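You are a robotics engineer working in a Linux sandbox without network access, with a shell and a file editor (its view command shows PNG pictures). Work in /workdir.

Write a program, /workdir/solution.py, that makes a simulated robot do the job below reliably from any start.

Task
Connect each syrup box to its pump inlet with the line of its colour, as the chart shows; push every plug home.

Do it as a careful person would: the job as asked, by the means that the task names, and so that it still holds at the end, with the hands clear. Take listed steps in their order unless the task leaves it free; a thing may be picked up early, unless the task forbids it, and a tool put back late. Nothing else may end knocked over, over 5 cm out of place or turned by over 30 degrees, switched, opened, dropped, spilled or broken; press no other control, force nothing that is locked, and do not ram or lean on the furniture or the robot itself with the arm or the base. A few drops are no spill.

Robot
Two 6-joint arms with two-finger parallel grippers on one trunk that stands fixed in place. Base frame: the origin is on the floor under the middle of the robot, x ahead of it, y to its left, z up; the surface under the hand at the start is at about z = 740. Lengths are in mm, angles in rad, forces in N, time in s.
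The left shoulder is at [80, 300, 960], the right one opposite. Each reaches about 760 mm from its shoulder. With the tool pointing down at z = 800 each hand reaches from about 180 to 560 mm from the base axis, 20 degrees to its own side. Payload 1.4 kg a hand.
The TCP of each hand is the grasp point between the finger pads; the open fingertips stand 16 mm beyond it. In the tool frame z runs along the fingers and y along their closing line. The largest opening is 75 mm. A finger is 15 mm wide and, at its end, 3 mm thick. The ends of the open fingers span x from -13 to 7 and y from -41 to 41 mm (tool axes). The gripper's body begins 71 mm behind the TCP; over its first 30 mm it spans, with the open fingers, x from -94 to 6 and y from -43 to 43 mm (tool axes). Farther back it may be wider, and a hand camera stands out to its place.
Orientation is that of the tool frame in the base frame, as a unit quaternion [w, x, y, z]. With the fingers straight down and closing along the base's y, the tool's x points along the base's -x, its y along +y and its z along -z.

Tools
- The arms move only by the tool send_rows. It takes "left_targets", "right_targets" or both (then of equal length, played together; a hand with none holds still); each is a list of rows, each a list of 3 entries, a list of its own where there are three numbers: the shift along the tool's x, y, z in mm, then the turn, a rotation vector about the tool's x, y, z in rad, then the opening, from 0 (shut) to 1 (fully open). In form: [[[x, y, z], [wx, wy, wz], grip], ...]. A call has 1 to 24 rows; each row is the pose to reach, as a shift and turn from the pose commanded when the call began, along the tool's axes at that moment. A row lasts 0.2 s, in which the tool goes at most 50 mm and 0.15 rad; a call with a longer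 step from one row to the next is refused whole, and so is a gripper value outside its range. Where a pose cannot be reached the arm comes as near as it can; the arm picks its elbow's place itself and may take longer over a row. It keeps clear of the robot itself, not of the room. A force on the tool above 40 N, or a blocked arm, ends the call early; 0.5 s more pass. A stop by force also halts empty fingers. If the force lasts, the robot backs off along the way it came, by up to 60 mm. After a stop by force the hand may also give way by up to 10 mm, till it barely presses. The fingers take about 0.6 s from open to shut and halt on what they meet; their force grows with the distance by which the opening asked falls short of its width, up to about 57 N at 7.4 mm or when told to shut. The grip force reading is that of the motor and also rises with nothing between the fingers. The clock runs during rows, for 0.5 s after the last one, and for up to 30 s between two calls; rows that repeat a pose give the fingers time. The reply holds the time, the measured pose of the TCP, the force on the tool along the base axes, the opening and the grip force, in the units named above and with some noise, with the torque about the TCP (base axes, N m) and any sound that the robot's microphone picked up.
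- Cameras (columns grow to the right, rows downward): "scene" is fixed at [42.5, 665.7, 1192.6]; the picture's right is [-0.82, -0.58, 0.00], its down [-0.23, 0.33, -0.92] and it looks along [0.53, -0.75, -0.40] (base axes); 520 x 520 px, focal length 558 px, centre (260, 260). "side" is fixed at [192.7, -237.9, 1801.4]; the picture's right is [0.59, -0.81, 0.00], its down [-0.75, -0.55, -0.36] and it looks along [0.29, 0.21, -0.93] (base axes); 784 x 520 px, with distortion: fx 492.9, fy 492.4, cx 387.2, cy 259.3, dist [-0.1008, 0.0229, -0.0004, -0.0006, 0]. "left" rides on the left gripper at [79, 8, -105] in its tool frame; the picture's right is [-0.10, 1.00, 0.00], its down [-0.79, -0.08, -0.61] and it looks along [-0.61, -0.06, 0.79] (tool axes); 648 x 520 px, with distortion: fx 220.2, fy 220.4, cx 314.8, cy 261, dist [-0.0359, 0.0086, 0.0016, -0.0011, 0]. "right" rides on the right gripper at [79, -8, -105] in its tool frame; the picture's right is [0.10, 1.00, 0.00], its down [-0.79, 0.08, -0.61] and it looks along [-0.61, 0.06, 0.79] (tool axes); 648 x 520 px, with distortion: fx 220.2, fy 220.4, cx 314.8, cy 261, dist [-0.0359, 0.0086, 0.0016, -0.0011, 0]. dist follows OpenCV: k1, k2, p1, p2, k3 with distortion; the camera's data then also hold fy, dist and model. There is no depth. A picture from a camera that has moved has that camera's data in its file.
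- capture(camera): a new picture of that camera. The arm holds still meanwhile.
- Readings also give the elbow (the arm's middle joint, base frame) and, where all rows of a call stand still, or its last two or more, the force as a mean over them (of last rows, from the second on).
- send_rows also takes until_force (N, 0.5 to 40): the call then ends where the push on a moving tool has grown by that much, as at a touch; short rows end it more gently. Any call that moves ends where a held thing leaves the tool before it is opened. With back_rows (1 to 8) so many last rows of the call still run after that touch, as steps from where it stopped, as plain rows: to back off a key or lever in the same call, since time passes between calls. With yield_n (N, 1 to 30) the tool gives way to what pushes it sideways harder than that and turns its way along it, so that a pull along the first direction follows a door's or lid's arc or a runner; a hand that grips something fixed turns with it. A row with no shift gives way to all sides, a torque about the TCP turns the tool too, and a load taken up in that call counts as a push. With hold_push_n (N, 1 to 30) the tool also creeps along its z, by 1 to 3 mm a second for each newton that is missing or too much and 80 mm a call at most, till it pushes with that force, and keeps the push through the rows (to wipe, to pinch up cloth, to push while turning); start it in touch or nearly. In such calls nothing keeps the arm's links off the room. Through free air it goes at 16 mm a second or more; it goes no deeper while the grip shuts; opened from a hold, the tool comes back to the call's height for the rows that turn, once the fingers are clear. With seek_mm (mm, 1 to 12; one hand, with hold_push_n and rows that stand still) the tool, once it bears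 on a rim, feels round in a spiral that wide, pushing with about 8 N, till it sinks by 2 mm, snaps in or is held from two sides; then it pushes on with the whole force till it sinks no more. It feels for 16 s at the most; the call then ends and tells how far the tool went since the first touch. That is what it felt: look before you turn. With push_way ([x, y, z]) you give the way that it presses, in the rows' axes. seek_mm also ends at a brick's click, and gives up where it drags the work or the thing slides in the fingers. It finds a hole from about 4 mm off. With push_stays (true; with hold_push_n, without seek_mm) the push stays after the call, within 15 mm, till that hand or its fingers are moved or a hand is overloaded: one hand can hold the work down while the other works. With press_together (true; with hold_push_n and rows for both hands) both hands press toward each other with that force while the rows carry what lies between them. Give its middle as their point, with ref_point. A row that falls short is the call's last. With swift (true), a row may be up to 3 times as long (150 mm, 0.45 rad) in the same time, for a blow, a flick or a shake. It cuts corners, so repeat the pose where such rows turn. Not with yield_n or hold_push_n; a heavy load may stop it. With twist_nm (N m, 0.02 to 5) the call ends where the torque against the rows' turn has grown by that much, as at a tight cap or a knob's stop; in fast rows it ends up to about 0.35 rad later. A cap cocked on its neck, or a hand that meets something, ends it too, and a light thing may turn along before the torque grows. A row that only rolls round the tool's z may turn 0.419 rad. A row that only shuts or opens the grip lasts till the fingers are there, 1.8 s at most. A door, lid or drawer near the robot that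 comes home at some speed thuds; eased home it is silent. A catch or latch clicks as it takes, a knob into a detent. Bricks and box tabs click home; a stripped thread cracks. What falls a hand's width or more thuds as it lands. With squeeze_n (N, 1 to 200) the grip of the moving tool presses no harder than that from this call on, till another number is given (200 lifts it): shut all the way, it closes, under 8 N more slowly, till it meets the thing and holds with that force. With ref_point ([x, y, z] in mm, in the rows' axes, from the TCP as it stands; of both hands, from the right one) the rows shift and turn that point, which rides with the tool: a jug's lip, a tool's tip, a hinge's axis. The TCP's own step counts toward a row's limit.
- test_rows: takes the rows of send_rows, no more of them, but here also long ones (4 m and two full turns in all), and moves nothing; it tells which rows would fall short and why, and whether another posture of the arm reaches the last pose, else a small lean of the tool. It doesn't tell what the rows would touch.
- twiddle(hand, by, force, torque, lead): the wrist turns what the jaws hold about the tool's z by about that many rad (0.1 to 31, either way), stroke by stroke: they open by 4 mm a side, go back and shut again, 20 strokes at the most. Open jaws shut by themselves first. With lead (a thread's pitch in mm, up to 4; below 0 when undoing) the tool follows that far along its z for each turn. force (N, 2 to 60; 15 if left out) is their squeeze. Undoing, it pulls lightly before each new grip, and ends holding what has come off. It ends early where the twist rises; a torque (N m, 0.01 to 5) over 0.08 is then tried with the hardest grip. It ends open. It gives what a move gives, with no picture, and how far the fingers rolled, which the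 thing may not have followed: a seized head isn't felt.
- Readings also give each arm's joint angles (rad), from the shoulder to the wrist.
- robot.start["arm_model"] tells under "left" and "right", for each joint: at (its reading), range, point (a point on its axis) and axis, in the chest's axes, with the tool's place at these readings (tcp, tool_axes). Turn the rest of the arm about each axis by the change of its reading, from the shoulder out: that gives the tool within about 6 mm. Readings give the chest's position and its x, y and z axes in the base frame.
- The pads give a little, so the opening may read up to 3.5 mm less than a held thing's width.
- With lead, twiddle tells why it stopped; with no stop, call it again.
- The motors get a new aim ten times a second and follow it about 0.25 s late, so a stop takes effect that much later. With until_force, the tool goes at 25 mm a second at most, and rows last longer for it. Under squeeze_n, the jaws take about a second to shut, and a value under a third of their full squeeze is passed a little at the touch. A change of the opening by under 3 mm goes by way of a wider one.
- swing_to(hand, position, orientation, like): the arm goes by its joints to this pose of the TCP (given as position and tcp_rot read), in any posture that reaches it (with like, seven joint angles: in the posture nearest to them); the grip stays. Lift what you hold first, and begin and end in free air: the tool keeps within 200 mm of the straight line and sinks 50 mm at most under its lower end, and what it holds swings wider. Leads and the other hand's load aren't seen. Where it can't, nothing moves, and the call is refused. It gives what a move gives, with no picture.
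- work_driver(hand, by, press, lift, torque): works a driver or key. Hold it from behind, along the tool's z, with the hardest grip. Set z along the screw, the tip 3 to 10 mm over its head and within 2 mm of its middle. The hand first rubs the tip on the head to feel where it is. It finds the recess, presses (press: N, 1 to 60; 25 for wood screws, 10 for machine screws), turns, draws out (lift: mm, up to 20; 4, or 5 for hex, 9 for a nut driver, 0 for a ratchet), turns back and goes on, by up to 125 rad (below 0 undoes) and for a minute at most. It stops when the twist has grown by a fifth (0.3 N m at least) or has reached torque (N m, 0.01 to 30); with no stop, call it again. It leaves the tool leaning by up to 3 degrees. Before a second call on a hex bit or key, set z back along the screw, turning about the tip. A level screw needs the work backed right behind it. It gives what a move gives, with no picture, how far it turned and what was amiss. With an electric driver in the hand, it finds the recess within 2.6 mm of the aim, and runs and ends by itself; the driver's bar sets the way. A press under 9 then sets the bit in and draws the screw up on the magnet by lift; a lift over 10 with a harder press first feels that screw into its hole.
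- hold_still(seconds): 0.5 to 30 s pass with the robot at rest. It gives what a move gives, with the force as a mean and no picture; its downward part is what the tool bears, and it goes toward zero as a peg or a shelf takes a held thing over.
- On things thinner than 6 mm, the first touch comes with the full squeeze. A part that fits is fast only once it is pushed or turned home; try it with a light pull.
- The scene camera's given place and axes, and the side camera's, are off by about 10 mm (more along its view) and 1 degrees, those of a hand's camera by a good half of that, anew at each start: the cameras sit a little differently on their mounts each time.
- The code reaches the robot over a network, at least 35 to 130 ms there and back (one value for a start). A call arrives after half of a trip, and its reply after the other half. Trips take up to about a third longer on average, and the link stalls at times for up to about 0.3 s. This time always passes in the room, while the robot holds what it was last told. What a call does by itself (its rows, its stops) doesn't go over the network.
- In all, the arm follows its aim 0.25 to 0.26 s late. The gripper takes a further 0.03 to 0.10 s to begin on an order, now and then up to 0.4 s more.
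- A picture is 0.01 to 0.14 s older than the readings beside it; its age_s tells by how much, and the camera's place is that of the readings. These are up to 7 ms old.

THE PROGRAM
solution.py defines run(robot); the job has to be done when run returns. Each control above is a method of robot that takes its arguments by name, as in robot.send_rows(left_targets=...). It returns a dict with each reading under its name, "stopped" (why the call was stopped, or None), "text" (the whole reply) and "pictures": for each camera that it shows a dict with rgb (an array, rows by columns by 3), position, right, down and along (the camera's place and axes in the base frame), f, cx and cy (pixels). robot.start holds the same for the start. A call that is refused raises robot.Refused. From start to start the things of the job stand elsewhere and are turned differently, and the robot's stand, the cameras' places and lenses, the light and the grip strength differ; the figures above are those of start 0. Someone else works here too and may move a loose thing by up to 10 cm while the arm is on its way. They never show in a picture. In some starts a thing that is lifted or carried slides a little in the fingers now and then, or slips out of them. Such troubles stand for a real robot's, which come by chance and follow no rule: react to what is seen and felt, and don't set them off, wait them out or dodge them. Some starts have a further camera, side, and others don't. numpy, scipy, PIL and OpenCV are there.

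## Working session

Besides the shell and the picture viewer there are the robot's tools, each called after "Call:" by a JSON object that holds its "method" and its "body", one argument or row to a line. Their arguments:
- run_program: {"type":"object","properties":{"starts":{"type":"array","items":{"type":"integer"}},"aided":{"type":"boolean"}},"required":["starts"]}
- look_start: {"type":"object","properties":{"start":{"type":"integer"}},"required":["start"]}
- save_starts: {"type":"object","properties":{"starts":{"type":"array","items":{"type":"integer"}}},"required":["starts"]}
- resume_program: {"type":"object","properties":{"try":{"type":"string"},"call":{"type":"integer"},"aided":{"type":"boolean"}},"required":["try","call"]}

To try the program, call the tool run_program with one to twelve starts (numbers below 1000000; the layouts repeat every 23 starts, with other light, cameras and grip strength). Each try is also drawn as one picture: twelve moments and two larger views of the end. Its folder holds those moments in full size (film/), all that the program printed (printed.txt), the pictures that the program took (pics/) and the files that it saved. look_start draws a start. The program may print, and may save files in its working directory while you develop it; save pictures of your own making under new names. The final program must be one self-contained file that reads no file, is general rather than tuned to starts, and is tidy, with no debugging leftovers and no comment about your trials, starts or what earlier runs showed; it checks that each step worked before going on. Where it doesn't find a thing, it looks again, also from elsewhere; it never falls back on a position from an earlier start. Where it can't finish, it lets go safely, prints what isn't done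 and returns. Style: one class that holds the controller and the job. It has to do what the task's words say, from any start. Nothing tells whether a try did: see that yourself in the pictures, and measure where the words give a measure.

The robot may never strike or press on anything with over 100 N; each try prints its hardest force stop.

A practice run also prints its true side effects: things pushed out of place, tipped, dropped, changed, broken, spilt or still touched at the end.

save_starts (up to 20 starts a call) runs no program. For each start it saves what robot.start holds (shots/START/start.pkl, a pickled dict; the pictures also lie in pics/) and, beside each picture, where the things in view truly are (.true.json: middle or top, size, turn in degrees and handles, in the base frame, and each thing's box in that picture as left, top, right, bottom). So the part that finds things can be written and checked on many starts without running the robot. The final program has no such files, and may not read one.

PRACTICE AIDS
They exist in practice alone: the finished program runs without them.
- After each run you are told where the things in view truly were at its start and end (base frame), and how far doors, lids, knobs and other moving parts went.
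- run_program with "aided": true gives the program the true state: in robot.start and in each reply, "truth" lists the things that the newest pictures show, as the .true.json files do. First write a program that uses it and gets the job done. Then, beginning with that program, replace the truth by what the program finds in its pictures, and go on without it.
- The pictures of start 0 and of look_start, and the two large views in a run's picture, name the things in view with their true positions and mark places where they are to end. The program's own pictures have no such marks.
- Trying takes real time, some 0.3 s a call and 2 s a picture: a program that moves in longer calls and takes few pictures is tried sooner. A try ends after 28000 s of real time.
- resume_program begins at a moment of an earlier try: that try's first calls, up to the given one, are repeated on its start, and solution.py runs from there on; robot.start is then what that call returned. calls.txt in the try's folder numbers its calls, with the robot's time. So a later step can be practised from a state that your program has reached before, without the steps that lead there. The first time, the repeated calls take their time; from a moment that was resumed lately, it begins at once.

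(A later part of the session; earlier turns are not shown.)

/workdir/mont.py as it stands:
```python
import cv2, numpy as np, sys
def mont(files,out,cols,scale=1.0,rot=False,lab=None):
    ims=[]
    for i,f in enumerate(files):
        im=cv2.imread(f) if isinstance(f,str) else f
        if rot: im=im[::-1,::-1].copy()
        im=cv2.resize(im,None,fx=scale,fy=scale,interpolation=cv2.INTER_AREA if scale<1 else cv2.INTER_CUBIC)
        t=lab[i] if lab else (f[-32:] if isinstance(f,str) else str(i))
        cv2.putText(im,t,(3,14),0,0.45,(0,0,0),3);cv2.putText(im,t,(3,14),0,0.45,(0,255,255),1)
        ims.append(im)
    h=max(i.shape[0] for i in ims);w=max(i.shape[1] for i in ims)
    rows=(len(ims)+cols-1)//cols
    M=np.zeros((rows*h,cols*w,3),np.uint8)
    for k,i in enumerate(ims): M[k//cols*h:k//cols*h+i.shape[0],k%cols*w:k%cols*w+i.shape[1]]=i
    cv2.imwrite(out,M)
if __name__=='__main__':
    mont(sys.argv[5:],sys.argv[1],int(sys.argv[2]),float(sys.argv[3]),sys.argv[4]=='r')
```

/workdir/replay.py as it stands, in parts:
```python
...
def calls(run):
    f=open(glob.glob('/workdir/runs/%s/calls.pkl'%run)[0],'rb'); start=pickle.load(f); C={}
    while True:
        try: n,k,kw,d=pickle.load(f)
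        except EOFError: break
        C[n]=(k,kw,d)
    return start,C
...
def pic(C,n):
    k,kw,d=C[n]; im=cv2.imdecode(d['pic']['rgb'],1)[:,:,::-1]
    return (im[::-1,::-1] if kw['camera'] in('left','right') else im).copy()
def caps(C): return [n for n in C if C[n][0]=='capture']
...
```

```bash
cd /workdir && cat parts/2vision.py
```

```text
    # ---------------------------------------------------------------- pictures

    def snap(self, arm):
        """A new picture from a hand camera, turned upright, with its colour maps."""
        picture = self.robot.capture(camera=arm.name)["pictures"][arm.name]
        rgb = np.asarray(picture["rgb"])[::-1, ::-1].astype(np.float32)
        size = np.array(rgb.shape[1::-1])
        view = Record(
            arm=arm, joints=arm.joints, opening=self.reading[arm.name + "_opening"], size=size,
            focal=np.array([picture["f"], picture.get("fy", picture["f"])]),
            centre=size - 1 - np.array([picture["cx"], picture["cy"]]),
            lens=np.array(picture.get("dist", np.zeros(5))) * [1, 1, -1, -1, 1])
        self.place_camera(view)
        self.mask_view(view)
        if arm.gains is None:
            arm.gains = self.balance(view, rgb)
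        view.rgb = rgb * arm.gains
        view.maps = self.colour_maps(view.rgb, np.clip((rgb[..., 0] - 238) / 14, 0, 1))
        return view

    def balance(self, view, rgb):
        """A camera's gains that give the table under its hand a standard colour."""
        spots = np.mgrid[0:150:5, -150:150:5, 0:1].reshape(3, -1).T + [*view.tool[0][:2], TABLE]
        colours = self.sample(rgb, self.project(view, spots)) + 1
        unclipped = colours[colours[:, 0] <= max(240, np.percentile(colours[:, 0], 20))]
        tint = np.median(unclipped / unclipped[:, 2:], axis=0)
        return np.float32(TABLE_COLOUR / (tint * np.percentile(colours[:, 2], 75)))

    @staticmethod
    def colour_maps(rgb, glare):
        """How well each pixel fits each colour, from 0 to 1."""
        def above(excess, blur):
            return np.clip(excess / blur + 0.5, 0, 1)

        smooth = cv2.GaussianBlur(rgb, (0, 0), 0.6)
        hue, saturation, value = cv2.split(cv2.cvtColor(smooth, cv2.COLOR_RGB2HSV))
        maps = {}
        for colour, (middle, tolerance, least) in COLOURS.items():
            if colour in ("orange", "yellow"):  # overexposure turns them greener
                middle, tolerance = middle + 5 * glare, tolerance + 4 * glare
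            if colour == "orange":  # where it is as dim as cardboard it has to be purer
                least = np.clip(least + (200 - value) / 220, least, 0.73)
            maps[colour] = (above(tolerance - np.abs((hue - middle + 180) % 360 - 180), 3)
                            * above(saturation - least, 0.1) * above(value - 25, 15))
        near = np.ones((9, 9))
        grey = maps["grey"] = smooth.min(axis=2)
        maps["white"] = above(0.36 - saturation, 0.12)
        maps["bright"] = above(grey / (cv2.dilate(grey, near) + 1) - 0.7, 0.3)
        maps["dark"] = above(0.68 - value / (cv2.dilate(value, near) + 1), 0.3)
        return maps

    def place_camera(self, view):
        arm = view.arm
        mount = self.state[arm.slot][7:]
        position, turn, view.pivots, view.hinges = self.forward(
            arm, view.joints + self.offsets(arm, view.joints))
        view.tool = position, turn
        view.eye = position + turn @ (arm.camera[0] + mount[:3])
        view.axes = turn @ self.turn(mount[3:]) @ arm.camera[1]

    @staticmethod
    def project(view, points):
        """Pixels of points; those out of sight fall outside the picture."""
        local = (points - view.eye) @ view.axes
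        depth = np.maximum(local[..., 2], 0.4 * np.hypot(local[..., 0], local[..., 1]) + 1e-6)
        x, y = local[..., 0] / depth, local[..., 1] / depth
        k1, k2, p1, p2, k3 = view.lens
        r = x * x + y * y
        gain = 1 + r * (k1 + r * (k2 + r * k3))
        bent = np.stack([x * gain + 2 * p1 * x * y + p2 * (r + 2 * x * x),
                         y * gain + 2 * p2 * x * y + p1 * (r + 2 * y * y)], -1)
        return bent * view.focal + view.centre

    @staticmethod
    def rays(view, pixels):
        bent = (np.reshape(pixels, (-1, 1, 2)) - view.centre) / view.focal
        flat = cv2.undistortPoints(bent, np.eye(3), view.lens).reshape(-1, 2)
        return np.c_[flat, np.ones(len(flat))] @ view.axes.T

    def on_level(self, view, pixels, height):
        rays = self.rays(view, pixels)
        return view.eye + rays * (height - view.eye[2]) / np.minimum(rays[:, 2:], -1e-3)

    @staticmethod
    def sample(image, pixels, outside=0.0):
        shape = pixels.shape[:-1]
        values = cv2.remap(image, pixels.reshape(shape[0], -1, 2).astype(np.float32), None,
                           cv2.INTER_LINEAR, borderValue=(outside,) * 3)
        return values.reshape(shape + image.shape[2:])

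    @staticmethod
    def finger_outline(opening, side):
        """A finger's outer edge, its end and its inner front edge, in the tool frame."""
        lines = ([(5.7, 2.8, 15), (5.7, 7.55, -11.5), (5.7, 20.4, -42)],
                 [(5.2, 0.4, 16), (5.2, 1.4, 16)],
                 [(-16.1, 0.2, 5), (-50.4, 2.2, -35)])
        return [(np.array(line) + Y * opening / 2) * [1, side, 1] for line in lines]

    def cover(self, view, solids):
        """The pixels that convex solids cover, each given by its corners."""
        mask = np.zeros(view.size[::-1], np.float32)
        for corners in solids:
            if np.max((corners - view.eye) @ view.axes[:, 2]) > 30:
                pixels = np.rint(self.project(view, corners)).astype(np.int32)
                cv2.fillConvexPoly(mask, cv2.convexHull(pixels), 1.0)
        return mask

    def plug_corners(self, centre, axis):
        aside = self.unit(np.cross(Z, axis))
        spokes = SPOKES[:, 1:] @ [aside, np.cross(axis, aside)]
        return centre + np.vstack([along * axis + radius * spokes for along, radius in (
            (BARREL_END, BARREL_RADIUS), (-BARREL_END, BARREL_RADIUS), (FERRULE_END - 10, 3))])

    def mask_view(self, view):
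        """Notes the pixels that the camera's own gripper covers, and plugs off the table."""
        position, turn = view.tool
        parts = [np.array(list(itertools.product((-90, 8), (-46, 46), (-62, -190))), float)]
        for side in (1, -1):
            root = np.array([(8, 31, -62), (8, 31, -78), (8, 2, -62), (-90, 2, -71),
                             (-90, 28, -71), (5.7, 0, 16), (-8, 0, 13), (5.7, 7.5, -11.5)])
            outer, end, inner = self.finger_outline(view.opening, side)
            parts += [(root + Y * view.opening / 2) * [1, side, 1],
                      np.vstack([outer[:2], end, inner])]
        hand = self.cover(view, [position + part @ turn.T for part in parts])
        plugs = [self.seat(port) for port in self.ports if port.done]
        if view.arm.held:
            plugs.append((position + turn @ view.arm.held.centre, turn @ view.arm.held.axis))
        raised = self.cover(view, [self.plug_corners(*plug) for plug in plugs])
        view.hand = cv2.dilate(hand, np.ones((5, 5)))
        view.hidden = np.maximum(view.hand, cv2.dilate(raised, np.ones((3, 3))))

    def in_sight(self, view, points, mask):
        return self.sample(mask, self.project(view, points), 1.0) < 0.5

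    def find_edges(self, view, inside, points, along, outward, reach):
        """Looks across a model outline for the place where the map called inside ends.

        Gives the pixels found, the outline's normals in the picture, and which are sure.
        """
        pixels = self.project(view, points)
        normals = self.unit((self.project(view, points + 0.1 * along) - pixels)[:, ::-1] * [1, -1])
        out = self.project(view, points + 0.1 * outward) - pixels
        normals *= np.sign(np.sum(out * normals, axis=1, keepdims=True))
        steps = np.arange(-reach - 2, reach + 2.01, 0.5)
        across = pixels[:, None] + steps[:, None] * normals[:, None]
        rgb, member = self.sample(view.rgb, across), self.sample(view.maps[inside], across)
        slope = np.linalg.norm(rgb[:, 4:] + rgb[:, 3:-1] - rgb[:, 1:-3] - rgb[:, :-4], axis=2) / 2
        before, middle, after = slope[:, 1:-3], slope[:, 2:-2], slope[:, 3:-1]
        drop = (member[:, :-8] - member[:, 8:]) * (middle >= np.maximum(before, after))
        score = drop * np.sqrt(middle) * np.exp(-0.5 * (steps[4:-4] / reach) ** 2)
        best = np.arange(len(points)), score.argmax(axis=1)
        bend = np.minimum(before - 2 * middle + after, -1e-6)[best]
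        shift = steps[4:-4][best[1]] + 0.25 * np.clip((before - after)[best] / bend, -1, 1)
        found = pixels + shift[:, None] * normals
        framed = np.all((found > 3) & (found < view.size - 4), axis=1)
        return found, normals, framed & (drop[best] > 0.4) & (middle[best] > 7)

    def misfit(self, view, points, found, normals):
        """Distances from found edges in pixels, and their change with the points' places."""
        probes = self.project(view, points + 0.01 * np.array([0 * X, X, Y, Z])[:, None])
        distances = np.sum((probes - found) * normals, axis=2)
        return distances[0], (distances[1:] - distances[0]).T / 0.01

    # ------------------------------------------------------------- calibration

    def front(self, name):
        """The foot of a front's middle, and its axes: x leads into the box or pump."""
        x, y, heading = self.state[self.slots[name]]
        return np.array([x, y, TABLE]), self.turn(heading * Z)

    def socket(self, name, index=2):
        """A socket's mouth and the way into it; the pump's count from the left."""
        foot, axes = self.front(name)
        return foot + axes @ [0, INLET_PITCH * (2 - index), SOCKET_HEIGHT], axes[:, 0]

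    def seat(self, port):
        """Centre and axis of the barrel of a plug that is home."""
        mouth, way = self.socket(port.front, port.index)
        return mouth - BARREL_END * way, way

    @staticmethod
    def front_outline(name):
        """Rings and label of a front in its own axes: (map, points, outward directions)."""
        if name == "pump":
            rings = [12 * SPOKES + [0, INLET_PITCH * i, SOCKET_HEIGHT] for i in range(-2, 3)]
            return [("bright", np.vstack(rings), np.vstack([SPOKES] * 5))]
        label = np.vstack([np.linspace((0, -50, 128.3), (0, 50, 128.3), 20),
                           np.linspace((0, -50, 90.4), (0, 50, 90.4), 20),
                           np.linspace((0, 54.3, 95), (0, 54.3, 124), 8),
                           np.linspace((0, -54.3, 95), (0, -54.3, 124), 8)])
        return [("white", 14.4 * SPOKES + SOCKET_HEIGHT * Z, SPOKES),
                (name, label, np.repeat([Z, -Z, Y, -Y], [20, 20, 8, 8], axis=0))]

    def match_front(self, view, name, reach):
        foot, axes = self.front(name)
        rows, expected = [np.zeros((0, 7))], 0
        for inside, local, outward in self.front_outline(name):
            points = foot + local @ axes.T
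            shown = self.in_sight(view, points, view.hidden)
            shown &= np.linalg.norm(points - view.eye, axis=1) < 750
            shown &= self.unit(points - view.eye) @ axes[:, 0] > 0.25
            if shown.any():
                found, normals, sure = self.find_edges(
                    view, inside, points, np.cross(outward, X) @ axes.T, outward @ axes.T, reach)
                rows.append(np.c_[local, found, normals][sure & shown])
                expected += shown.sum()
        return Record(name=name, rows=np.vstack(rows), expected=expected)

    def match_fingers(self, view, reach):
        position, turn = view.tool
        rows = []
        for side in (1, -1):
            lines = self.finger_outline(view.opening, side)
            for line, outward, count in zip(lines, (side * Y, Z, -side * Y), (14, 3, 14)):
                for a, b in zip(line, line[1:]):
                    local = np.linspace(a, b, count)
                    found, normals, sure = self.find_edges(
                        view, "dark", position + local @ turn.T, turn @ self.unit(b - a),
                        turn @ outward, reach)
                    rows.append(np.c_[local, found, normals][sure])
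        return Record(name="fingers", rows=np.vstack(rows), expected=90)

    def equations(self, view, match):
        """A match's misfit and its change with the calibration and the joints' slack."""
        origin, axes = view.tool if match.name == "fingers" else self.front(match.name)
        points = origin + match.rows[:, :3] @ axes.T
        misfit, rates = self.misfit(view, points, match.rows[:, 3:5], match.rows[:, 5:])
        table = np.zeros((len(points), len(self.state) + 6))
        own = table[:, view.arm.slot]
        own[:, 7:10] = -rates @ view.tool[1]
        own[:, 10:] = np.cross(rates, points - view.eye) @ view.tool[1]
        if match.name != "fingers":
            for j in range(6):
                own[:, j] = np.cross(rates, points - view.pivots[j]) @ view.hinges[j]
            own[:, 6] = own[:, 1] * self.reach_of(view.arm, view.joints)
            table[:, -6:] = own[:, :6]
            table[:, self.slots[match.name]] = np.c_[rates[:, :2],
                                                     np.cross(points - origin, rates)[:, 2]]
        return misfit, table

    def adjust(self, view, rounds):
        """One robust Kalman update of the calibration from a picture.

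        Each round is a function that matches the model anew and the misfit to allow in it.
        Gives the names of the matches that fit in the end, and of those that do not.
        """
        arm, count = view.arm, len(self.state)
        prior = np.r_[self.state, np.zeros(6)]
        stiffness = np.zeros((count + 6, count + 6))
        stiffness[:count, :count] = np.linalg.inv(self.spread)
        stiffness[count:, count:] = np.diag(np.array([2.5, 1.5, 2, 4, 4, 4]) ** -2 * 1e6)
        for matcher, allowed in rounds:
            matches = [match for match in matcher() if match.expected]
            for _ in range(2):
                now = np.r_[self.state, arm.slack]
                normal, pull = stiffness.copy(), stiffness @ (prior - now)
                for match in matches:
                    match.misfit, table = self.equations(view, match)
                    weighted = table.T / (1 + (match.misfit / allowed) ** 2) ** 2 / 0.4 ** 2
                    normal += weighted @ table
                    pull -= weighted @ match.misfit
                now += np.linalg.solve(normal, pull)
                self.state, arm.slack = now[:count], now[count:]
                self.place_camera(view)
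        self.spread = np.linalg.inv(normal)[:count, :count]
        good = {m.name for m in matches if np.sum(np.abs(m.misfit) < 0.5) > 0.5 * m.expected}
        return good, {m.name for m in matches} - good

    def calibrate_mount(self, view):
        """Finds how the camera sits on its gripper from the open fingers in its picture."""
        saved = self.state.copy(), self.spread
        outlines = [self.finger_outline(view.opening, side) for side in (1, -1)]
        inner, outer = [], []
        for side, (edge, end, front) in zip((1, -1), outlines):
            for line, outward in ((edge[:2], side * Y), (edge[1:], side * Y), (front, -side * Y)):
                inner += list(np.linspace(*line, 8) - 1.5 * outward)
                outer += list(np.linspace(*line, 8) + 2.5 * outward)
        shifts = np.array(list(itertools.product(np.arange(-18, 18.1, 1.5), repeat=3)))
        shade = np.log(view.rgb.max(axis=2) + 10)
        dark, light = (self.sample(shade, self.project(
            view, view.tool[0] + (np.array(points) - shifts[:, None]) @ view.tool[1].T))
            for points in (inner, outer))
        self.state[view.arm.slot][7:10] += shifts[np.clip(light - dark, -0.5, 0.5).sum(1).argmax()]
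        self.place_camera(view)
        good, _ = self.adjust(view, [(lambda r=r: [self.match_fingers(view, r)], r / 2)
                                     for r in (4, 3, 2)])
        if not good:
            self.state, self.spread = saved
        self.place_camera(view)
        self.mask_view(view)
        return bool(good)

    def find_rings(self, view):
        """Pixels of the sockets seen from above: {front: [(index, pixel), ...]}."""
        grey = np.log(view.maps["grey"] + 10)
        pit = cv2.GaussianBlur(grey, (0, 0), 3.0) - cv2.GaussianBlur(grey, (0, 0), 1.2)
        peaks = (pit == cv2.dilate(pit, np.ones((7, 7)))) & (pit > 0.08) & (view.hidden == 0)
        pixels = np.argwhere(peaks)[:, ::-1].astype(float)
        centres = self.on_level(view, pixels, TABLE + SOCKET_HEIGHT)

        def around(image, offsets):
            return self.sample(image, self.project(view, centres[:, None] + offsets))

        ring = np.percentile(around(grey, 8.5 * SPOKES), 15, axis=1)
        beyond = np.percentile(around(grey, 18.5 * SPOKES), 70, axis=1)
        ringed = (ring > beyond + 0.2) & (ring > self.sample(grey, pixels) + 0.15)
        ringed &= np.linalg.norm(centres - view.eye, axis=1) < 750
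        label = np.array(list(itertools.product([0], range(-40, 41, 10), range(48, 82, 4))))
        rings = {}
        for colour in COLOURS:
            share = around(view.maps[colour], label).mean(axis=1) * ringed
            if share.max() > 0.3:
                rings[colour] = [(2, pixels[share.argmax()])]
        others = np.flatnonzero(ringed)
        for first, last in itertools.permutations(others, 2):
            span = centres[first] - centres[last]
            if abs(span[1] / (4 * INLET_PITCH) - 1) < 0.25 and abs(span[0]) < 80:
                row = np.linspace(centres[first], centres[last], 5)
                gaps = np.linalg.norm(row[:, None] - centres[others], axis=2)
                if gaps.min(axis=1).max() < 8:
                    rings["pump"] = list(enumerate(pixels[others[gaps.argmin(axis=1)]]))
        return rings

    def loosen(self, name, shift, turn):
        """Allows for a front having moved by about that much."""
        self.spread = self.spread.copy()
        self.spread[self.slots[name], self.slots[name]] += np.diag([shift, shift, turn]) ** 2

    def register(self, view, search=False):
        """Fits the calibration to the fronts in a picture; gives those that were seen.

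        With search, fronts that are new or have moved are looked for in all the picture.
        """
        rings = self.find_rings(view) if search else {}
        names = self.found | set(rings)
        saved = self.state, self.spread, view.arm.slack
        while True:
            self.state, self.spread, view.arm.slack = saved[0].copy(), *saved[1:]
            self.place_camera(view)
            anchors = [self.anchor(view, name, rings[name]) for name in rings if name in names]
            rounds = [(lambda: anchors, 100.0)] * (2 if anchors else 0)
            rounds += [(lambda r=r: [self.match_front(view, name, r) for name in sorted(names)],
                        r / 2) for r in (6, 4, 2.5, 1.5)]
            good, bad = self.adjust(view, rounds)
            if not bad:
                self.found |= good
                return good
            names -= bad

    def anchor(self, view, name, rings):
        """A match of a front's ring centres; the front is put there if it was far off."""
        pixels = np.array([pixel for _, pixel in rings])
        place = self.on_level(view, pixels, TABLE + SOCKET_HEIGHT).mean(axis=0)
        doubt = 500 * np.sqrt(np.trace(self.spread[view.arm.slot, view.arm.slot][:6, :6]))
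        if name not in self.found or np.linalg.norm(place - self.socket(name)[0]) > 4 + doubt:
            self.state[self.slots[name]] = place[0], place[1], 0.0
            self.loosen(name, 50, 0.2)
        rows = [[0, INLET_PITCH * (2 - index), SOCKET_HEIGHT, *pixel, *normal]
                for index, pixel in rings for normal in np.eye(2)]
        return Record(name=name, rows=np.array(rows), expected=len(rows))

    def look(self, arm, search=False):
        view = self.snap(arm)
        view.seen = self.register(view, search)
        return view
```

```bash
cd /workdir && cat parts/3plugs.py parts/4chart.py; cat dev.py mk.sh
```

```text
    # ------------------------------------------------------------------- plugs

    def barrel_outline(self, view, centre, axis):
        """Points of a barrel's silhouette, with the directions along and out of it."""
        sight = view.eye - centre
        ahead = sight @ axis
        up = self.unit(sight - ahead * axis)
        aside = np.cross(axis, up)
        graze = np.arccos(min(BARREL_RADIUS / max(sight @ up, 1e-6), 1.0))
        angles = (np.arange(40) - 19.5) * np.pi / 20
        spokes = np.outer(np.cos(angles), up) + np.outer(np.sin(angles), aside)
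        facing = np.abs(angles) < graze
        rows = []
        for end in (1, -1):
            lid_shown = end * ahead > BARREL_END
            for spoke in spokes[facing != lid_shown]:
                rows.append([end * BARREL_END * axis + BARREL_RADIUS * spoke,
                             np.cross(axis, spoke), spoke + end * axis])
        for side in (1, -1):
            spoke = np.cos(graze) * up + side * np.sin(graze) * aside
            for along in np.linspace(2 - BARREL_END, BARREL_END - 2, 9):
                rows.append([along * axis + BARREL_RADIUS * spoke, axis, spoke])
        points, along, outward = np.transpose(rows, (1, 0, 2))
        return centre + points, along, outward

    def barrel_shown(self, view, centre, axis, points):
        """Which outline points neither the fingers nor the plug's thin ends cover."""
        position, turn = view.tool
        free = self.in_sight(view, points, view.hand)
        free |= (points - position) @ turn[:, 0] > TIP[0] + 1
        rays = self.unit(points - view.eye)
        toward = np.sign((view.eye - centre) @ axis)
        for along in (17, 21, 25, 29):
            spot = centre + toward * along * axis - view.eye
            free &= np.linalg.norm(np.cross(rays, spot), axis=1) > 6.2
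        return free

    def fit_plug(self, view, colour, centre, axis, doubt):
        """Fits a plug's barrel to a picture, from a guess.

        doubt tells how far the guess may be off: along the axis, aside and upward,
        then in heading and in pitch. The result's fit is the share of the outline seen.
        """
        aside = self.unit(np.cross(Z, axis))
        frame = np.array([axis, aside, np.cross(axis, aside)])
        change, stiffness = np.zeros(5), np.diag(np.array(doubt, float) ** -2)
        plug = Record(colour=colour, centre=centre, axis=axis)
        for reach in (6, 5, 4, 3, 2, 1.5, 1.5):
            points, along, outward = self.barrel_outline(view, plug.centre, plug.axis)
            found, normals, sure = self.find_edges(view, colour, points, along, outward, reach)
            shown = self.barrel_shown(view, plug.centre, plug.axis, points)
            misfit, rates = self.misfit(view, points, found, normals)
            rates = rates @ frame.T
            table = np.c_[rates, rates[:, 1:] * ((points - plug.centre) @ plug.axis)[:, None]]
            table[:, 3:] -= rates[:, :1] * ((points - plug.centre) @ frame[1:].T)
            weighted = table.T * (sure & shown) / (1 + (2 * misfit / reach) ** 2) ** 2 / 0.4 ** 2
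            change -= np.linalg.solve(weighted @ table + stiffness,
                                      weighted @ misfit + stiffness @ change)
            plug.centre = centre + change[:3] @ frame
            plug.axis = self.unit(axis + change[3:] @ frame[1:])
        plug.fit = np.sum(sure & shown & (np.abs(misfit) < 0.7)) / max(shown.sum(), 20)
        return plug

    def map_table(self, view):
        """Notes where each colour lies on the table, and what of the table is in sight."""
        solids = []
        for name in self.found:
            foot, axes = self.front(name)
            corners = np.array(list(itertools.product((0, 1), (-0.5, 0.5), (0.19, 1))))
            solids.append(foot + corners * SIZES[name] @ axes.T)
        view.blocked = np.maximum(view.hidden, self.cover(view, solids))
        view.loose = {colour: view.maps[colour] * (1 - view.blocked) for colour in COLOURS}

    def plug_scores(self, view, colour, centres, headings):
        """How like a lying plug the picture is at each centre and heading, up to about 1."""
        axes = np.c_[np.cos(headings), np.sin(headings), 0 * headings]
        sight = self.unit(view.eye - centres.mean(axis=0))
        across = self.unit(np.cross(axes, sight))

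        def seen(image, alongs, asides):
            offsets = (np.reshape(alongs, (-1, 1, 1, 1)) * axes
                       + np.reshape(asides, (-1, 1, 1)) * across)
            return self.sample(image, self.project(view, centres[:, None, None, None] + offsets))

        own = view.loose[colour]
        barrel = seen(own, (-12, -6, 0, 6, 12), (-6, 0, 6)).mean(axis=(1, 2))
        flanks = seen(own, (-12, -4, 4, 12), (-12.5, 12.5)).mean(axis=(1, 2))
        necks = seen(own, (-26, -21, 21, 26), (-8, 8)).mean(axis=(1, 2))
        bare = sum(seen(own, (19 * end, 23 * end, 27 * end), 0).min(axis=(1, 2)) for end in (1, -1))
        hose = seen(own, (-34, -41, -48, -55), (-3, 0, 3)).max(axis=2).mean(axis=1)
        beyond = seen(own, (28, 34, 41, 48), (-3, 0, 3)).max(axis=2).mean(axis=1)
        nozzle, ferrule = (seen(view.maps["grey"], (20 * end, 25 * end), 0).mean(axis=(1, 2))
                           for end in (1, -1))
        return (0.7 * (barrel - flanks) - 0.2 * (necks + bare) + 0.22 * (hose - beyond)
                + 0.08 * np.tanh((nozzle - ferrule) / 40))

    def find_plugs(self, view, colour):
        """The plugs of a colour that lie on the table in a picture."""
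        grid = GRID + BARREL_RADIUS * Z
        mask = self.sample(view.loose[colour], self.project(view, grid))
        thick = cv2.GaussianBlur(mask, (0, 0), 7 / GRID_STEP)
        peaks = (thick == cv2.dilate(thick, np.ones((13, 13)))) & (thick > 0.42)
        plugs = []
        for centre in grid[peaks][np.argsort(-thick[peaks])[:12]]:
            headings = np.arange(0, 360, 10) * DEG
            for step in (3.0, 1.0):
                centres = centre + step * np.mgrid[-2:3, -2:3, 0:1].reshape(3, -1).T
                scores = self.plug_scores(view, colour, centres, headings)
                i, j = np.unravel_index(scores.argmax(), scores.shape)
                centre, headings = centres[i], headings[j] + np.arange(-8, 9, 2) * DEG
            if scores.max() > 0.45:
                plug = self.fit_plug(view, colour, centre, self.level(headings[4]),
                                     (3, 3, 0.3, 0.06, 0.01))
                plug.score, plug.distance = scores.max(), np.linalg.norm(centre - view.eye)
                plugs.append(plug)
        return plugs

    # ------------------------------------------------------------------- chart

    @staticmethod
    def glyph(ink):
        """A digit's ink, set upright and scaled by its moments, as a unit vector."""
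        m = cv2.moments(ink)
        size = np.sqrt(m["mu02"] / m["m00"]) / 6
        slant = m["mu11"] / m["mu02"] * size
        warp = np.array([[size, slant, m["m10"] / m["m00"] - 14 * (size + slant)],
                         [0, size, m["m01"] / m["m00"] - 14 * size]])
        small = cv2.warpAffine(ink, warp, (29, 29), flags=cv2.INTER_LINEAR | cv2.WARP_INVERSE_MAP)
        small = cv2.GaussianBlur(small, (0, 0), 1.2) - cv2.GaussianBlur(small, (0, 0), 4)
        return small.ravel() / np.linalg.norm(small)

    def read_chart(self, view):
        """Adds up how much the digit beside each colour's line looks like 1 to 5."""
        foot, axes = self.front("pump")
        sheet = np.moveaxis(np.mgrid[280:281, 250:-280:-1, 470:110:-1][:, 0], 0, 2).swapaxes(0, 1)
        pixels = self.project(view, foot + sheet @ axes.T)
        blocked = self.sample(view.blocked, pixels, 1.0) > 0.5
        light = self.sample(view.rgb.max(axis=2), pixels)
        ink = 1 - light / (cv2.morphologyEx(light, cv2.MORPH_CLOSE, np.ones((25, 25))) + 1)
        _, marks, boxes, middles = cv2.connectedComponentsWithStats(np.uint8((ink > 0.3) | blocked))
        digits = np.flatnonzero((boxes[:, 3] > 24) & (boxes[:, 3] < 50) & (boxes[:, 2] < 45))
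        types = np.array([self.glyph(np.float32(cv2.putText(
            np.zeros((90, 90), np.uint8), digit, (20, 70), cv2.FONT_HERSHEY_SIMPLEX, 2, 255, 7)))
            for digit in "12345"])
        for row, colour in enumerate(COLOURS):
            _, parts, sizes, _ = cv2.connectedComponentsWithStats(
                np.uint8(self.sample(view.loose[colour], pixels) > 0.5))
            if len(digits) == 0 or len(sizes) < 2 or sizes[1:, 4].max() < 300:
                continue
            spots = np.argwhere(parts == 1 + sizes[1:, 4].argmax())[:, ::-1]
            gaps = middles[digits] - spots[spots[:, 0] > spots[:, 0].max() - 20].mean(axis=0)
            for digit in digits[(np.abs(gaps[:, 1]) < 18) & (gaps[:, 0] > 15) & (gaps[:, 0] < 110)]:
                own = cv2.dilate(np.float32(marks == digit), np.ones((3, 3)))
                likeness = types @ self.glyph(np.float32(own * ink))
                self.chart[row] += likeness - likeness.mean()

    def inlets(self):
        """The index of each colour's inlet, or None while the chart is not read beyond doubt."""
        rows, best = linear_sum_assignment(-self.chart)
        totals = sorted(self.chart[rows, order].sum() for order in itertools.permutations(rows))
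        return dict(zip(COLOURS, best)) if totals[-1] - totals[-2] > 0.25 else None



# ======================= development harness =======================
import pickle, time, traceback
np.set_printoptions(precision=2, suppress=True, linewidth=220)
_LOG = open("log.txt", "w")
def log(*a):
    print(*a, file=_LOG, flush=True)
class Rec:
    def __init__(s, robot):
        s.r = robot; s.start = robot.start; s.Refused = robot.Refused; s.n = 0; s.truth = robot.start.get("truth"); s.job = None
        s.f = open("calls.pkl", "wb"); pickle.dump(robot.start, s.f)
    def __getattr__(s, k):
        fn = getattr(s.r, k)
        def g(**kw):
            try: r = fn(**kw)
            except s.Refused as e:
                log("REFUSED", k, e); raise
            s.n += 1
            if r.get("truth"): s.truth = r["truth"]
            if r.get("stopped"): log("#%d STOPPED" % s.n, r["stopped"])
            for line in r["text"].split("\n"):
                if not line.startswith(("clock", "left_", "right_", "chest", "taken", "left joints", "right joints", "truth", "stops so far", "stopped in")): log("#%d   ~" % s.n, line[:200])
            d = {a: b for a, b in r.items() if a not in ("pictures", "text", "left", "right", "scene", "side")}
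            if k == "capture":
                p = dict(r["pictures"][kw["camera"]]); p["rgb"] = cv2.imencode(".png", p["rgb"])[1]; d["pic"] = p
                d["job"] = pickle.dumps({a: b for a, b in vars(s.job).items() if a not in ("robot", "views", "ground") and not callable(b)})
            pickle.dump((s.n, k, kw, d), s.f); s.f.flush()
            return r
        return g
def restore(robot, run, n):
    import glob
    f = open(glob.glob('/workdir/runs/%s/calls.pkl' % run)[0], 'rb'); start = pickle.load(f)
    while True:
        m, k, kw, d = pickle.load(f)
        if m == n: break
    r = Rec(robot); r.start = start; r.n = n
    r.f = open("calls.pkl", "wb"); pickle.dump(start, r.f)
    j = r.job = SyrupLines(r); vars(j).update(pickle.loads(d['job']))
    return r, j
def tr(r, name):
    return [(t['centre'], t.get('yaw'), t.get('tilt')) for t in (r.truth or []) if t['name'].startswith(name)]
#!/bin/bash
cd /workdir; cat parts/*.py dev.py $1 > solution.py; python3 -m py_compile solution.py
```

```bash
cd /workdir && cat e6.py e8.py replay.py t_chart.py
```

```text
BAND=np.array([7,22,14,13,14,13])*1e-3
KP=np.array([80,80,80,10,10,10])*1e3
def run(robot):
    r,j=restore(robot,'008*',73)
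    arm=j.arms['left']; j.note(robot.start); r.n=75; j.rest(arm)
    hc,ha=j.hc,j.ha; ht=hc+NOZZLE_END*ha
    T=np.arctan2(ha[2],-ha[0])
    name='yellow'
    def goal(gap,dy=0,dz=0,yaw=0,pitch=0):
        m,a=j.socket(name); R=j.attitude(j.heading_of(a)+yaw,T+pitch)
        return (m-a*gap+[0,dy,dz]-R@ht,R)
    def state(tag,look=True):
        if look: v=j.snap(arm)
        P,R=j.pose(arm); m,a=j.socket(name)
        log(r.n,tag,P+R@ht-m,(R@ha)[1:]*57.3,j.reading['left_force'],j.reading['left_wrist_torque'],((arm.aim-arm.joints)*1000).round(),*((tr(r,'green plug')[0],tr(r,'lemon'),j.reading['left_opening']) if look else ()))
        return P+R@ht-m
    def ff(q,F):
        P,R,pts,ax=j.forward(arm,q); return np.cross(ax,P+R@ht-pts)@(F*X)/KP
    d=j.joints_for(arm,goal(-2.5))-j.joints_for(arm,goal(-.5))
    s=np.sign(d)*(np.abs(d)>0.001)
    e=state('in')
    for F in [1,1,2,2,2,3,3,4,6,8,10,13,16,0,-2,-4,0]:
        q=j.joints_for(arm,goal(-e[0]-(2 if F>0 else 0),1,1))
        j.send(arm,j.steps(arm,arm.aim,q+s*BAND*np.sign(F)+ff(q,F),25)); e=state('F=%d'%F)
    j.grip(arm,28); state('open')
    P,R=j.pose(arm); j.move(arm,(P+[-5,0,25],R),pace=10); state('back')
    j.move(arm,(P+[-30,-40,40],j.attitude(50*DEG,30*DEG)),pace=15); state('back')
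def run(robot):
    r=Rec(robot); j=r.job=SyrupLines(r)
    od=j.drive
    def drive(arm,way,*a):
        ok=od(arm,way,*a); log('  #%d'%r.n,'err',j.read_pose(arm)[0]-j.forward(arm,way[-1])[0],((arm.joints-way[-1])*1000).round(1),((arm.aim-arm.joints)*1000).round(1)); return ok
    j.drive=drive
    for arm in j.arms.values():
        j.rest(arm); v=j.snap(arm); log('mount',j.calibrate_mount(v),j.state[arm.slot][7:])
    for arm in j.arms.values():
        for x,y,z,hd,t in [(330,160,960,-10,42),(340,300,930,-50,30),(340,240,940,30,35),(380,200,870,0,42),(340,320,925,0,20)]:
            j.move(arm,(np.array([x,arm.side*y,z*1.]),j.attitude(arm.side*hd*DEG,t*DEG)))
            v=j.look(arm,True); log(j.robot.n,v.seen,j.state[arm.slot]*([57.3]*7+[1]*3+[57.3]*3),arm.slack*1000)
    log(j.state[26:].reshape(6,3)*[1,1,57.3])
import pickle, numpy as np, cv2, glob, types, sys
np.set_printoptions(precision=2, suppress=True, linewidth=220)
from mont import mont
def source(): return ''.join(open(f).read() for f in sorted(glob.glob('/workdir/parts/*.py')))
S=types.ModuleType('S'); S.log=print; exec(compile(source(),'src','exec'),S.__dict__)
class Fake:
    class Refused(Exception): pass
    n=0
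    def capture(s,camera): return {'pictures':{camera:s.pic}}
def calls(run):
    f=open(glob.glob('/workdir/runs/%s/calls.pkl'%run)[0],'rb'); start=pickle.load(f); C={}
    while True:
        try: n,k,kw,d=pickle.load(f)
        except EOFError: break
        C[n]=(k,kw,d)
    return start,C
def at(start,C,n,job=None):
    k,kw,d=C[n]; st=pickle.loads(d['job'])
    if job is None:
        r=Fake(); r.start=start; job=S.SyrupLines(r); vars(job).update(st)
        for h,a in job.arms.items():
            if not hasattr(a,'held'): a.held=None
            if getattr(a,'gains',None) is None:
                j0=S.SyrupLines(r); r.pic=start['pictures'][h]; j0.snap(j0.arms[h]); a.gains=j0.arms[h].gains
    else:
        job.reading=st['reading']
        for h in job.arms: job.arms[h].joints=st['arms'][h].joints
    p=dict(d['pic']); p['rgb']=cv2.imdecode(p['rgb'],1); job.robot.pic=p; job.robot.truth=d.get('truth')
    return job,job.arms[kw['camera']]
def pic(C,n):
    k,kw,d=C[n]; im=cv2.imdecode(d['pic']['rgb'],1)[:,:,::-1]
    return (im[::-1,::-1] if kw['camera'] in('left','right') else im).copy()
def caps(C): return [n for n in C if C[n][0]=='capture']
def show(v,*sets,sc=2,crop=None,mask=False):
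    im=cv2.resize(v.rgb[:,:,::-1].clip(0,255).astype('u1'),None,fx=sc,fy=sc,interpolation=cv2.INTER_CUBIC)
    if mask: im[cv2.Canny(cv2.resize((v.hand*255).astype('u1'),None,fx=sc,fy=sc),50,100)>0]=(0,255,0)
    for pts,col in zip(sets,[(255,0,255),(255,255,0),(0,255,255)]):
        pts=np.array(pts)
        if len(pts)==0: continue
        if pts.shape[-1]==3: pts=S.SyrupLines.project(v,pts)
        for q in pts: cv2.circle(im,tuple((((q+.5)*sc-.5)*16).astype(int)),12,col,-1,cv2.LINE_AA,4)
    if crop: im=im[crop[1]*sc:crop[3]*sc,crop[0]*sc:crop[2]*sc].copy()
    return im
def fronts(job): return np.vstack([job.front(n)[0]+o[1]@job.front(n)[1].T for n in job.found for o in job.front_outline(n)])
def view_at(start,C,n,search=True):
    j,arm=at(start,C,n); v=j.look(arm,search); return j,v
if __name__=='__main__':
    start,C=calls(sys.argv[1]); cs=caps(C); a,b=int(sys.argv[2]),int(sys.argv[3]); cs=[n for n in cs if a<=n<=b]
    crop=len(sys.argv)>4
    mont([pic(C,n)[170:400,200:460].copy() if crop else pic(C,n) for n in cs],'tmp/a.jpg',4 if len(cs)>6 or crop else 3,(1.5 if crop else 0.65 if len(cs)>6 else 0.8),lab=['%d %s'%(n,C[n][1]['camera']) for n in cs])
from replay import *
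import time
ims=[]
for s in [1,2,3,4,6,7,9,15]:
    start,C=calls('011_start%d'%s); o=[]; tot=0
    for n in caps(C)[2:]:
        j,v=view_at(start,C,n); j.map_table(v); j.read_chart(v); tot=tot+j.chart
        o.append(''.join(str(r.argmax()+1) if r.any() else '-' for r in j.chart)+('*' if j.inlets() else ' '))
    print(s,*o,np.diff(np.sort(tot),axis=1)[:,-1])
print(j.chart)
```

View /workdir/start0/pics/000_scene.png

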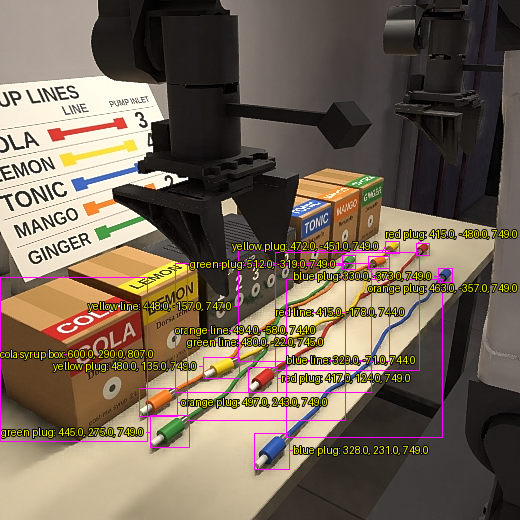

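View /workdir/start0/pics/000_side.png

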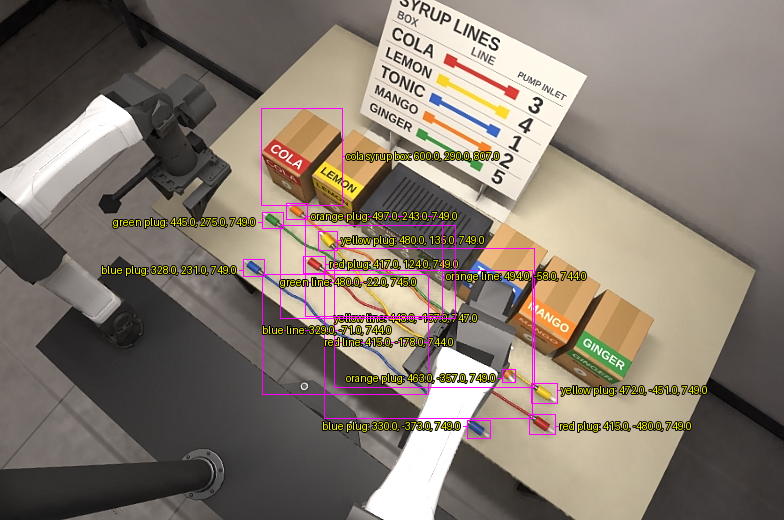

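```bash
cd /workdir && python3 replay.py 011_start1 1 30 && cp tmp/a.jpg tmp/s1.jpg; cat mont.py; ls runs
```

```text
import cv2, numpy as np, sys
def mont(files,out,cols,scale=1.0,rot=False,lab=None):
    ims=[]
    for i,f in enumerate(files):
        im=cv2.imread(f) if isinstance(f,str) else f
        if rot: im=im[::-1,::-1].copy()
        im=cv2.resize(im,None,fx=scale,fy=scale,interpolation=cv2.INTER_AREA if scale<1 else cv2.INTER_CUBIC)
        t=lab[i] if lab else (f[-32:] if isinstance(f,str) else str(i))
        cv2.putText(im,t,(3,14),0,0.45,(0,0,0),3);cv2.putText(im,t,(3,14),0,0.45,(0,255,255),1)
        ims.append(im)
    h=max(i.shape[0] for i in ims);w=max(i.shape[1] for i in ims)
    rows=(len(ims)+cols-1)//cols
    M=np.zeros((rows*h,cols*w,3),np.uint8)
    for k,i in enumerate(ims): M[k//cols*h:k//cols*h+i.shape[0],k%cols*w:k%cols*w+i.shape[1]]=i
    cv2.imwrite(out,M)
if __name__=='__main__':
    mont(sys.argv[5:],sys.argv[1],int(sys.argv[2]),float(sys.argv[3]),sys.argv[4]=='r')
002_start0
003_start0
003_start5
003_start9
004_start0
005_start0
006_start0
007_start0
008_start0
009_start0
010_start0
011_start1
011_start15
011_start2
011_start3
011_start4
011_start6
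011_start7
011_start9
```

View /workdir/tmp/s1.jpg

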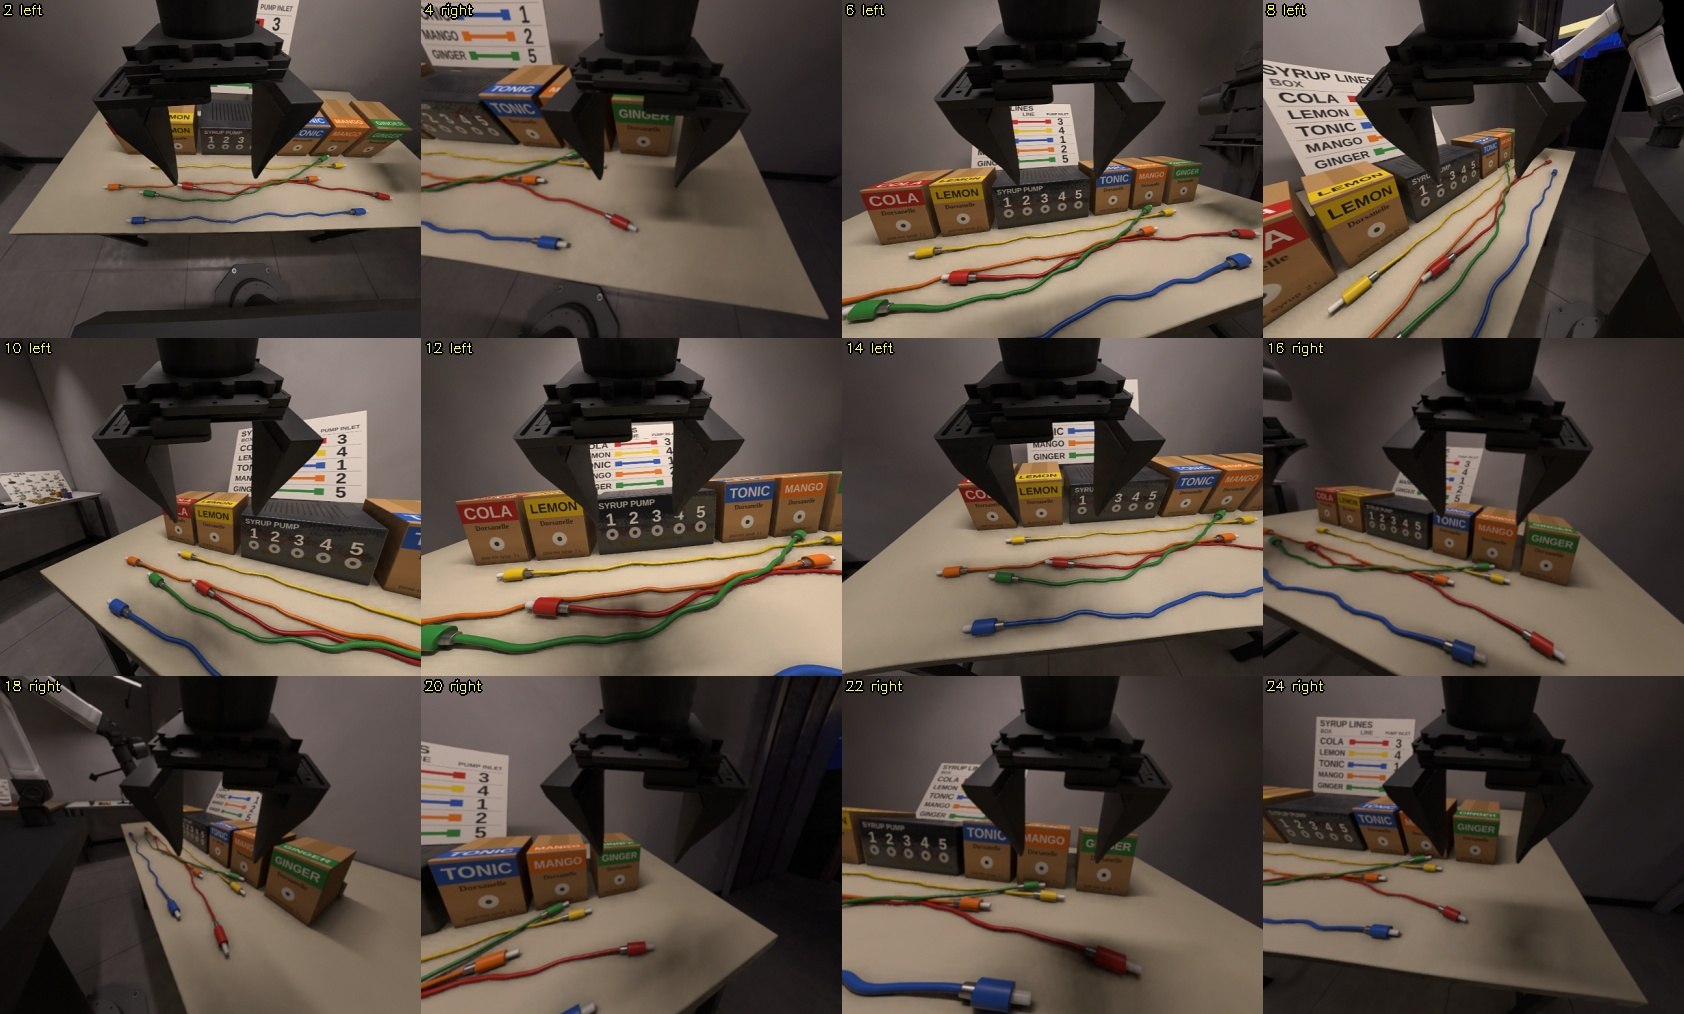

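```bash
cd /workdir && cat e5.py; cat > t_held.py <<'E'
from replay import *
ims=[];lab=[]
for run in ['005*','007*','008*','009*']:
    start,C=calls(run); cs=[n for n in caps(C) if C[n][1]['camera'] in('left','right')]; print(run,cs)
    for n in cs[:2]+cs[-1:]:
        ims.append(pic(C,n)[200:330,270:400].copy()); lab.append(run+str(n))
mont(ims,'tmp/a.jpg',4,3,lab=lab)
E
python3 t_held.py
```

```text
BAND=np.array([7,22,14,13,14,13])*1e-3
KP=np.array([80,80,80,10,10,10])*1e3
def run(robot):
    r,j=restore(robot,'004*',62)
    arm=j.arms['left']
    v=j.look(arm); p=j.fit_plug(v,'green',np.array([443,275,749.]),Y,[8,8,.3,.2,.01]); c,a=p.centre,p.axis; log(vars(p))
    def gp(c,a,up):
        R=j.attitude(j.heading_of(a),TILT); return (np.r_[c[:2],TABLE+up]-11*a-R@TIP,R)
    j.move(arm,gp(c,a,15),within=2.5,pace=20)
    j.move(arm,gp(c,a,-2),pace=5); P,R=j.pose(arm); log(P+R@TIP,j.reading['left_force'])
    log(j.grip(arm,0)); v=j.look(arm)
    P,R=j.pose(arm); log(P+R@TIP,tr(r,'green plug')[0])
    hc=(np.r_[c[:2],(P+R@TIP)[2]+9]-P)@R; hc[1]=0; ha=j.unit(np.cross(Y,Z@R)); ht=hc+NOZZLE_END*ha; log(hc,ha)
    j.hc,j.ha=hc,ha
    T=np.arctan2(ha[2],-ha[0]); log(T/DEG)
    name='yellow'
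    def goal(gap,dy=0,dz=0,yaw=0,pitch=0):
        m,a=j.socket(name); R=j.attitude(j.heading_of(a)+yaw,T+pitch)
        return (m-a*gap+[0,dy,dz]-R@ht,R)
    def state(tag,look=True):
        if look: v=j.look(arm)
        P,R=j.pose(arm); m,a=j.socket(name)
        log(r.n,tag,P+R@ht-m,(R@ha)[1:]*57.3,j.reading['left_force'],j.reading['left_wrist_torque'],((arm.aim-arm.joints)*1000).round(),*((v.seen,tr(r,'green plug')[0],tr(r,'lemon'),j.reading['left_opening']) if look else ()))
        return P+R@ht-m
    j.move(arm,gp(c,a,50),goal(40),pace=20); state('40')
    lead=None
    def ff(q,F):
        P,R,pts,ax=j.forward(arm,q); return np.cross(ax,P+R@ht-pts)@(F*X)/KP
    def land(gap,dy,dz,n=4):
        nonlocal lead
        g=j.joints_for(arm,goal(gap,dy,dz)); w=j.joints_for(arm,goal(gap+9,dy,dz,*best))
        s=np.sign(g-w)
        if lead is None: lead=s*BAND; log((g-w)*1000)
        back=w+lead-2*s*BAND
        j.send(arm,[(arm.aim+back)/2,back,back]+list(np.linspace(w+lead,g+lead,n+1))+[g+lead])
        e=j.read_pose(arm)[0]-j.forward(arm,g)[0]
        log('   land',e,((arm.joints-g)*1000).round(1))
        if gap>1: lead=lead+(g-arm.joints)*(0.9 if gap>8 else .5)
        return e
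    g=j.joints_for(arm,goal(0))
    best=max(itertools.product((-.03,0,.03),repeat=2),key=lambda o:np.abs(j.joints_for(arm,goal(9,0,0,*o))-g)[:5].min())
    land(10,0,0); state('10'); land(4,0,0); state('4')
    for dy,dz in [(1.5,0),(-1.5,0),(0,2),(0,-2),(2.5,0),(-2.5,0),(0,3),(0,-3),(0,0)]:
        log('---',dy,dz)
        land(-0.5,dy,dz); state('landed',False)
        a0=arm.aim.copy(); d=j.joints_for(arm,goal(-2.5,dy,dz))-j.joints_for(arm,goal(-.5,dy,dz))
        j.send(arm,[a0+d]+list(np.linspace(a0+d,a0+d+ff(g,4),4)[1:])); e=state('pushed',False)
        if (dy,dz)==(0,0): break
        j.send(arm,[a0,a0-4*d-np.sign(d)*BAND*[0,2,2,2,0,0]])
    s=np.sign(d)*(np.abs(d)>0.001)
    for F in [2,2,2,3,4,6,8,10,13,16,20,10,0,-4,-8,0]:
        q=j.joints_for(arm,goal(-e[0]-(2 if F>0 else 0),e[1],e[2]))
        j.send(arm,j.steps(arm,arm.aim,q+s*BAND*np.sign(F)+ff(q,F),15)); e=state('F=%d'%F)
    j.grip(arm,28); state('open')
    P,R=j.pose(arm); j.move(arm,(P+[-5,0,25],R),pace=10); state('back')
    j.move(arm,(P+[-30,-40,40],j.attitude(50*DEG,30*DEG)),pace=15); state('back')
005* [86, 88, 90, 92, 95, 97, 100, 102]
007* [86, 88, 91, 93, 95, 98, 100, 103, 105, 108, 110, 113, 115, 118, 120, 123, 125, 128, 130, 133, 135, 138, 140, 142, 144, 146, 148, 150, 152, 155]
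008* [63, 67, 69, 71, 73, 101, 103, 105, 107, 109, 111, 113, 115, 117, 119, 122, 124, 126, 128, 130, 132, 134, 136, 138]
009* [77, 79, 81, 83, 85, 87, 89, 91, 93, 95, 97, 99, 101, 103, 105, 107, 109, 111, 113, 115, 117]
```

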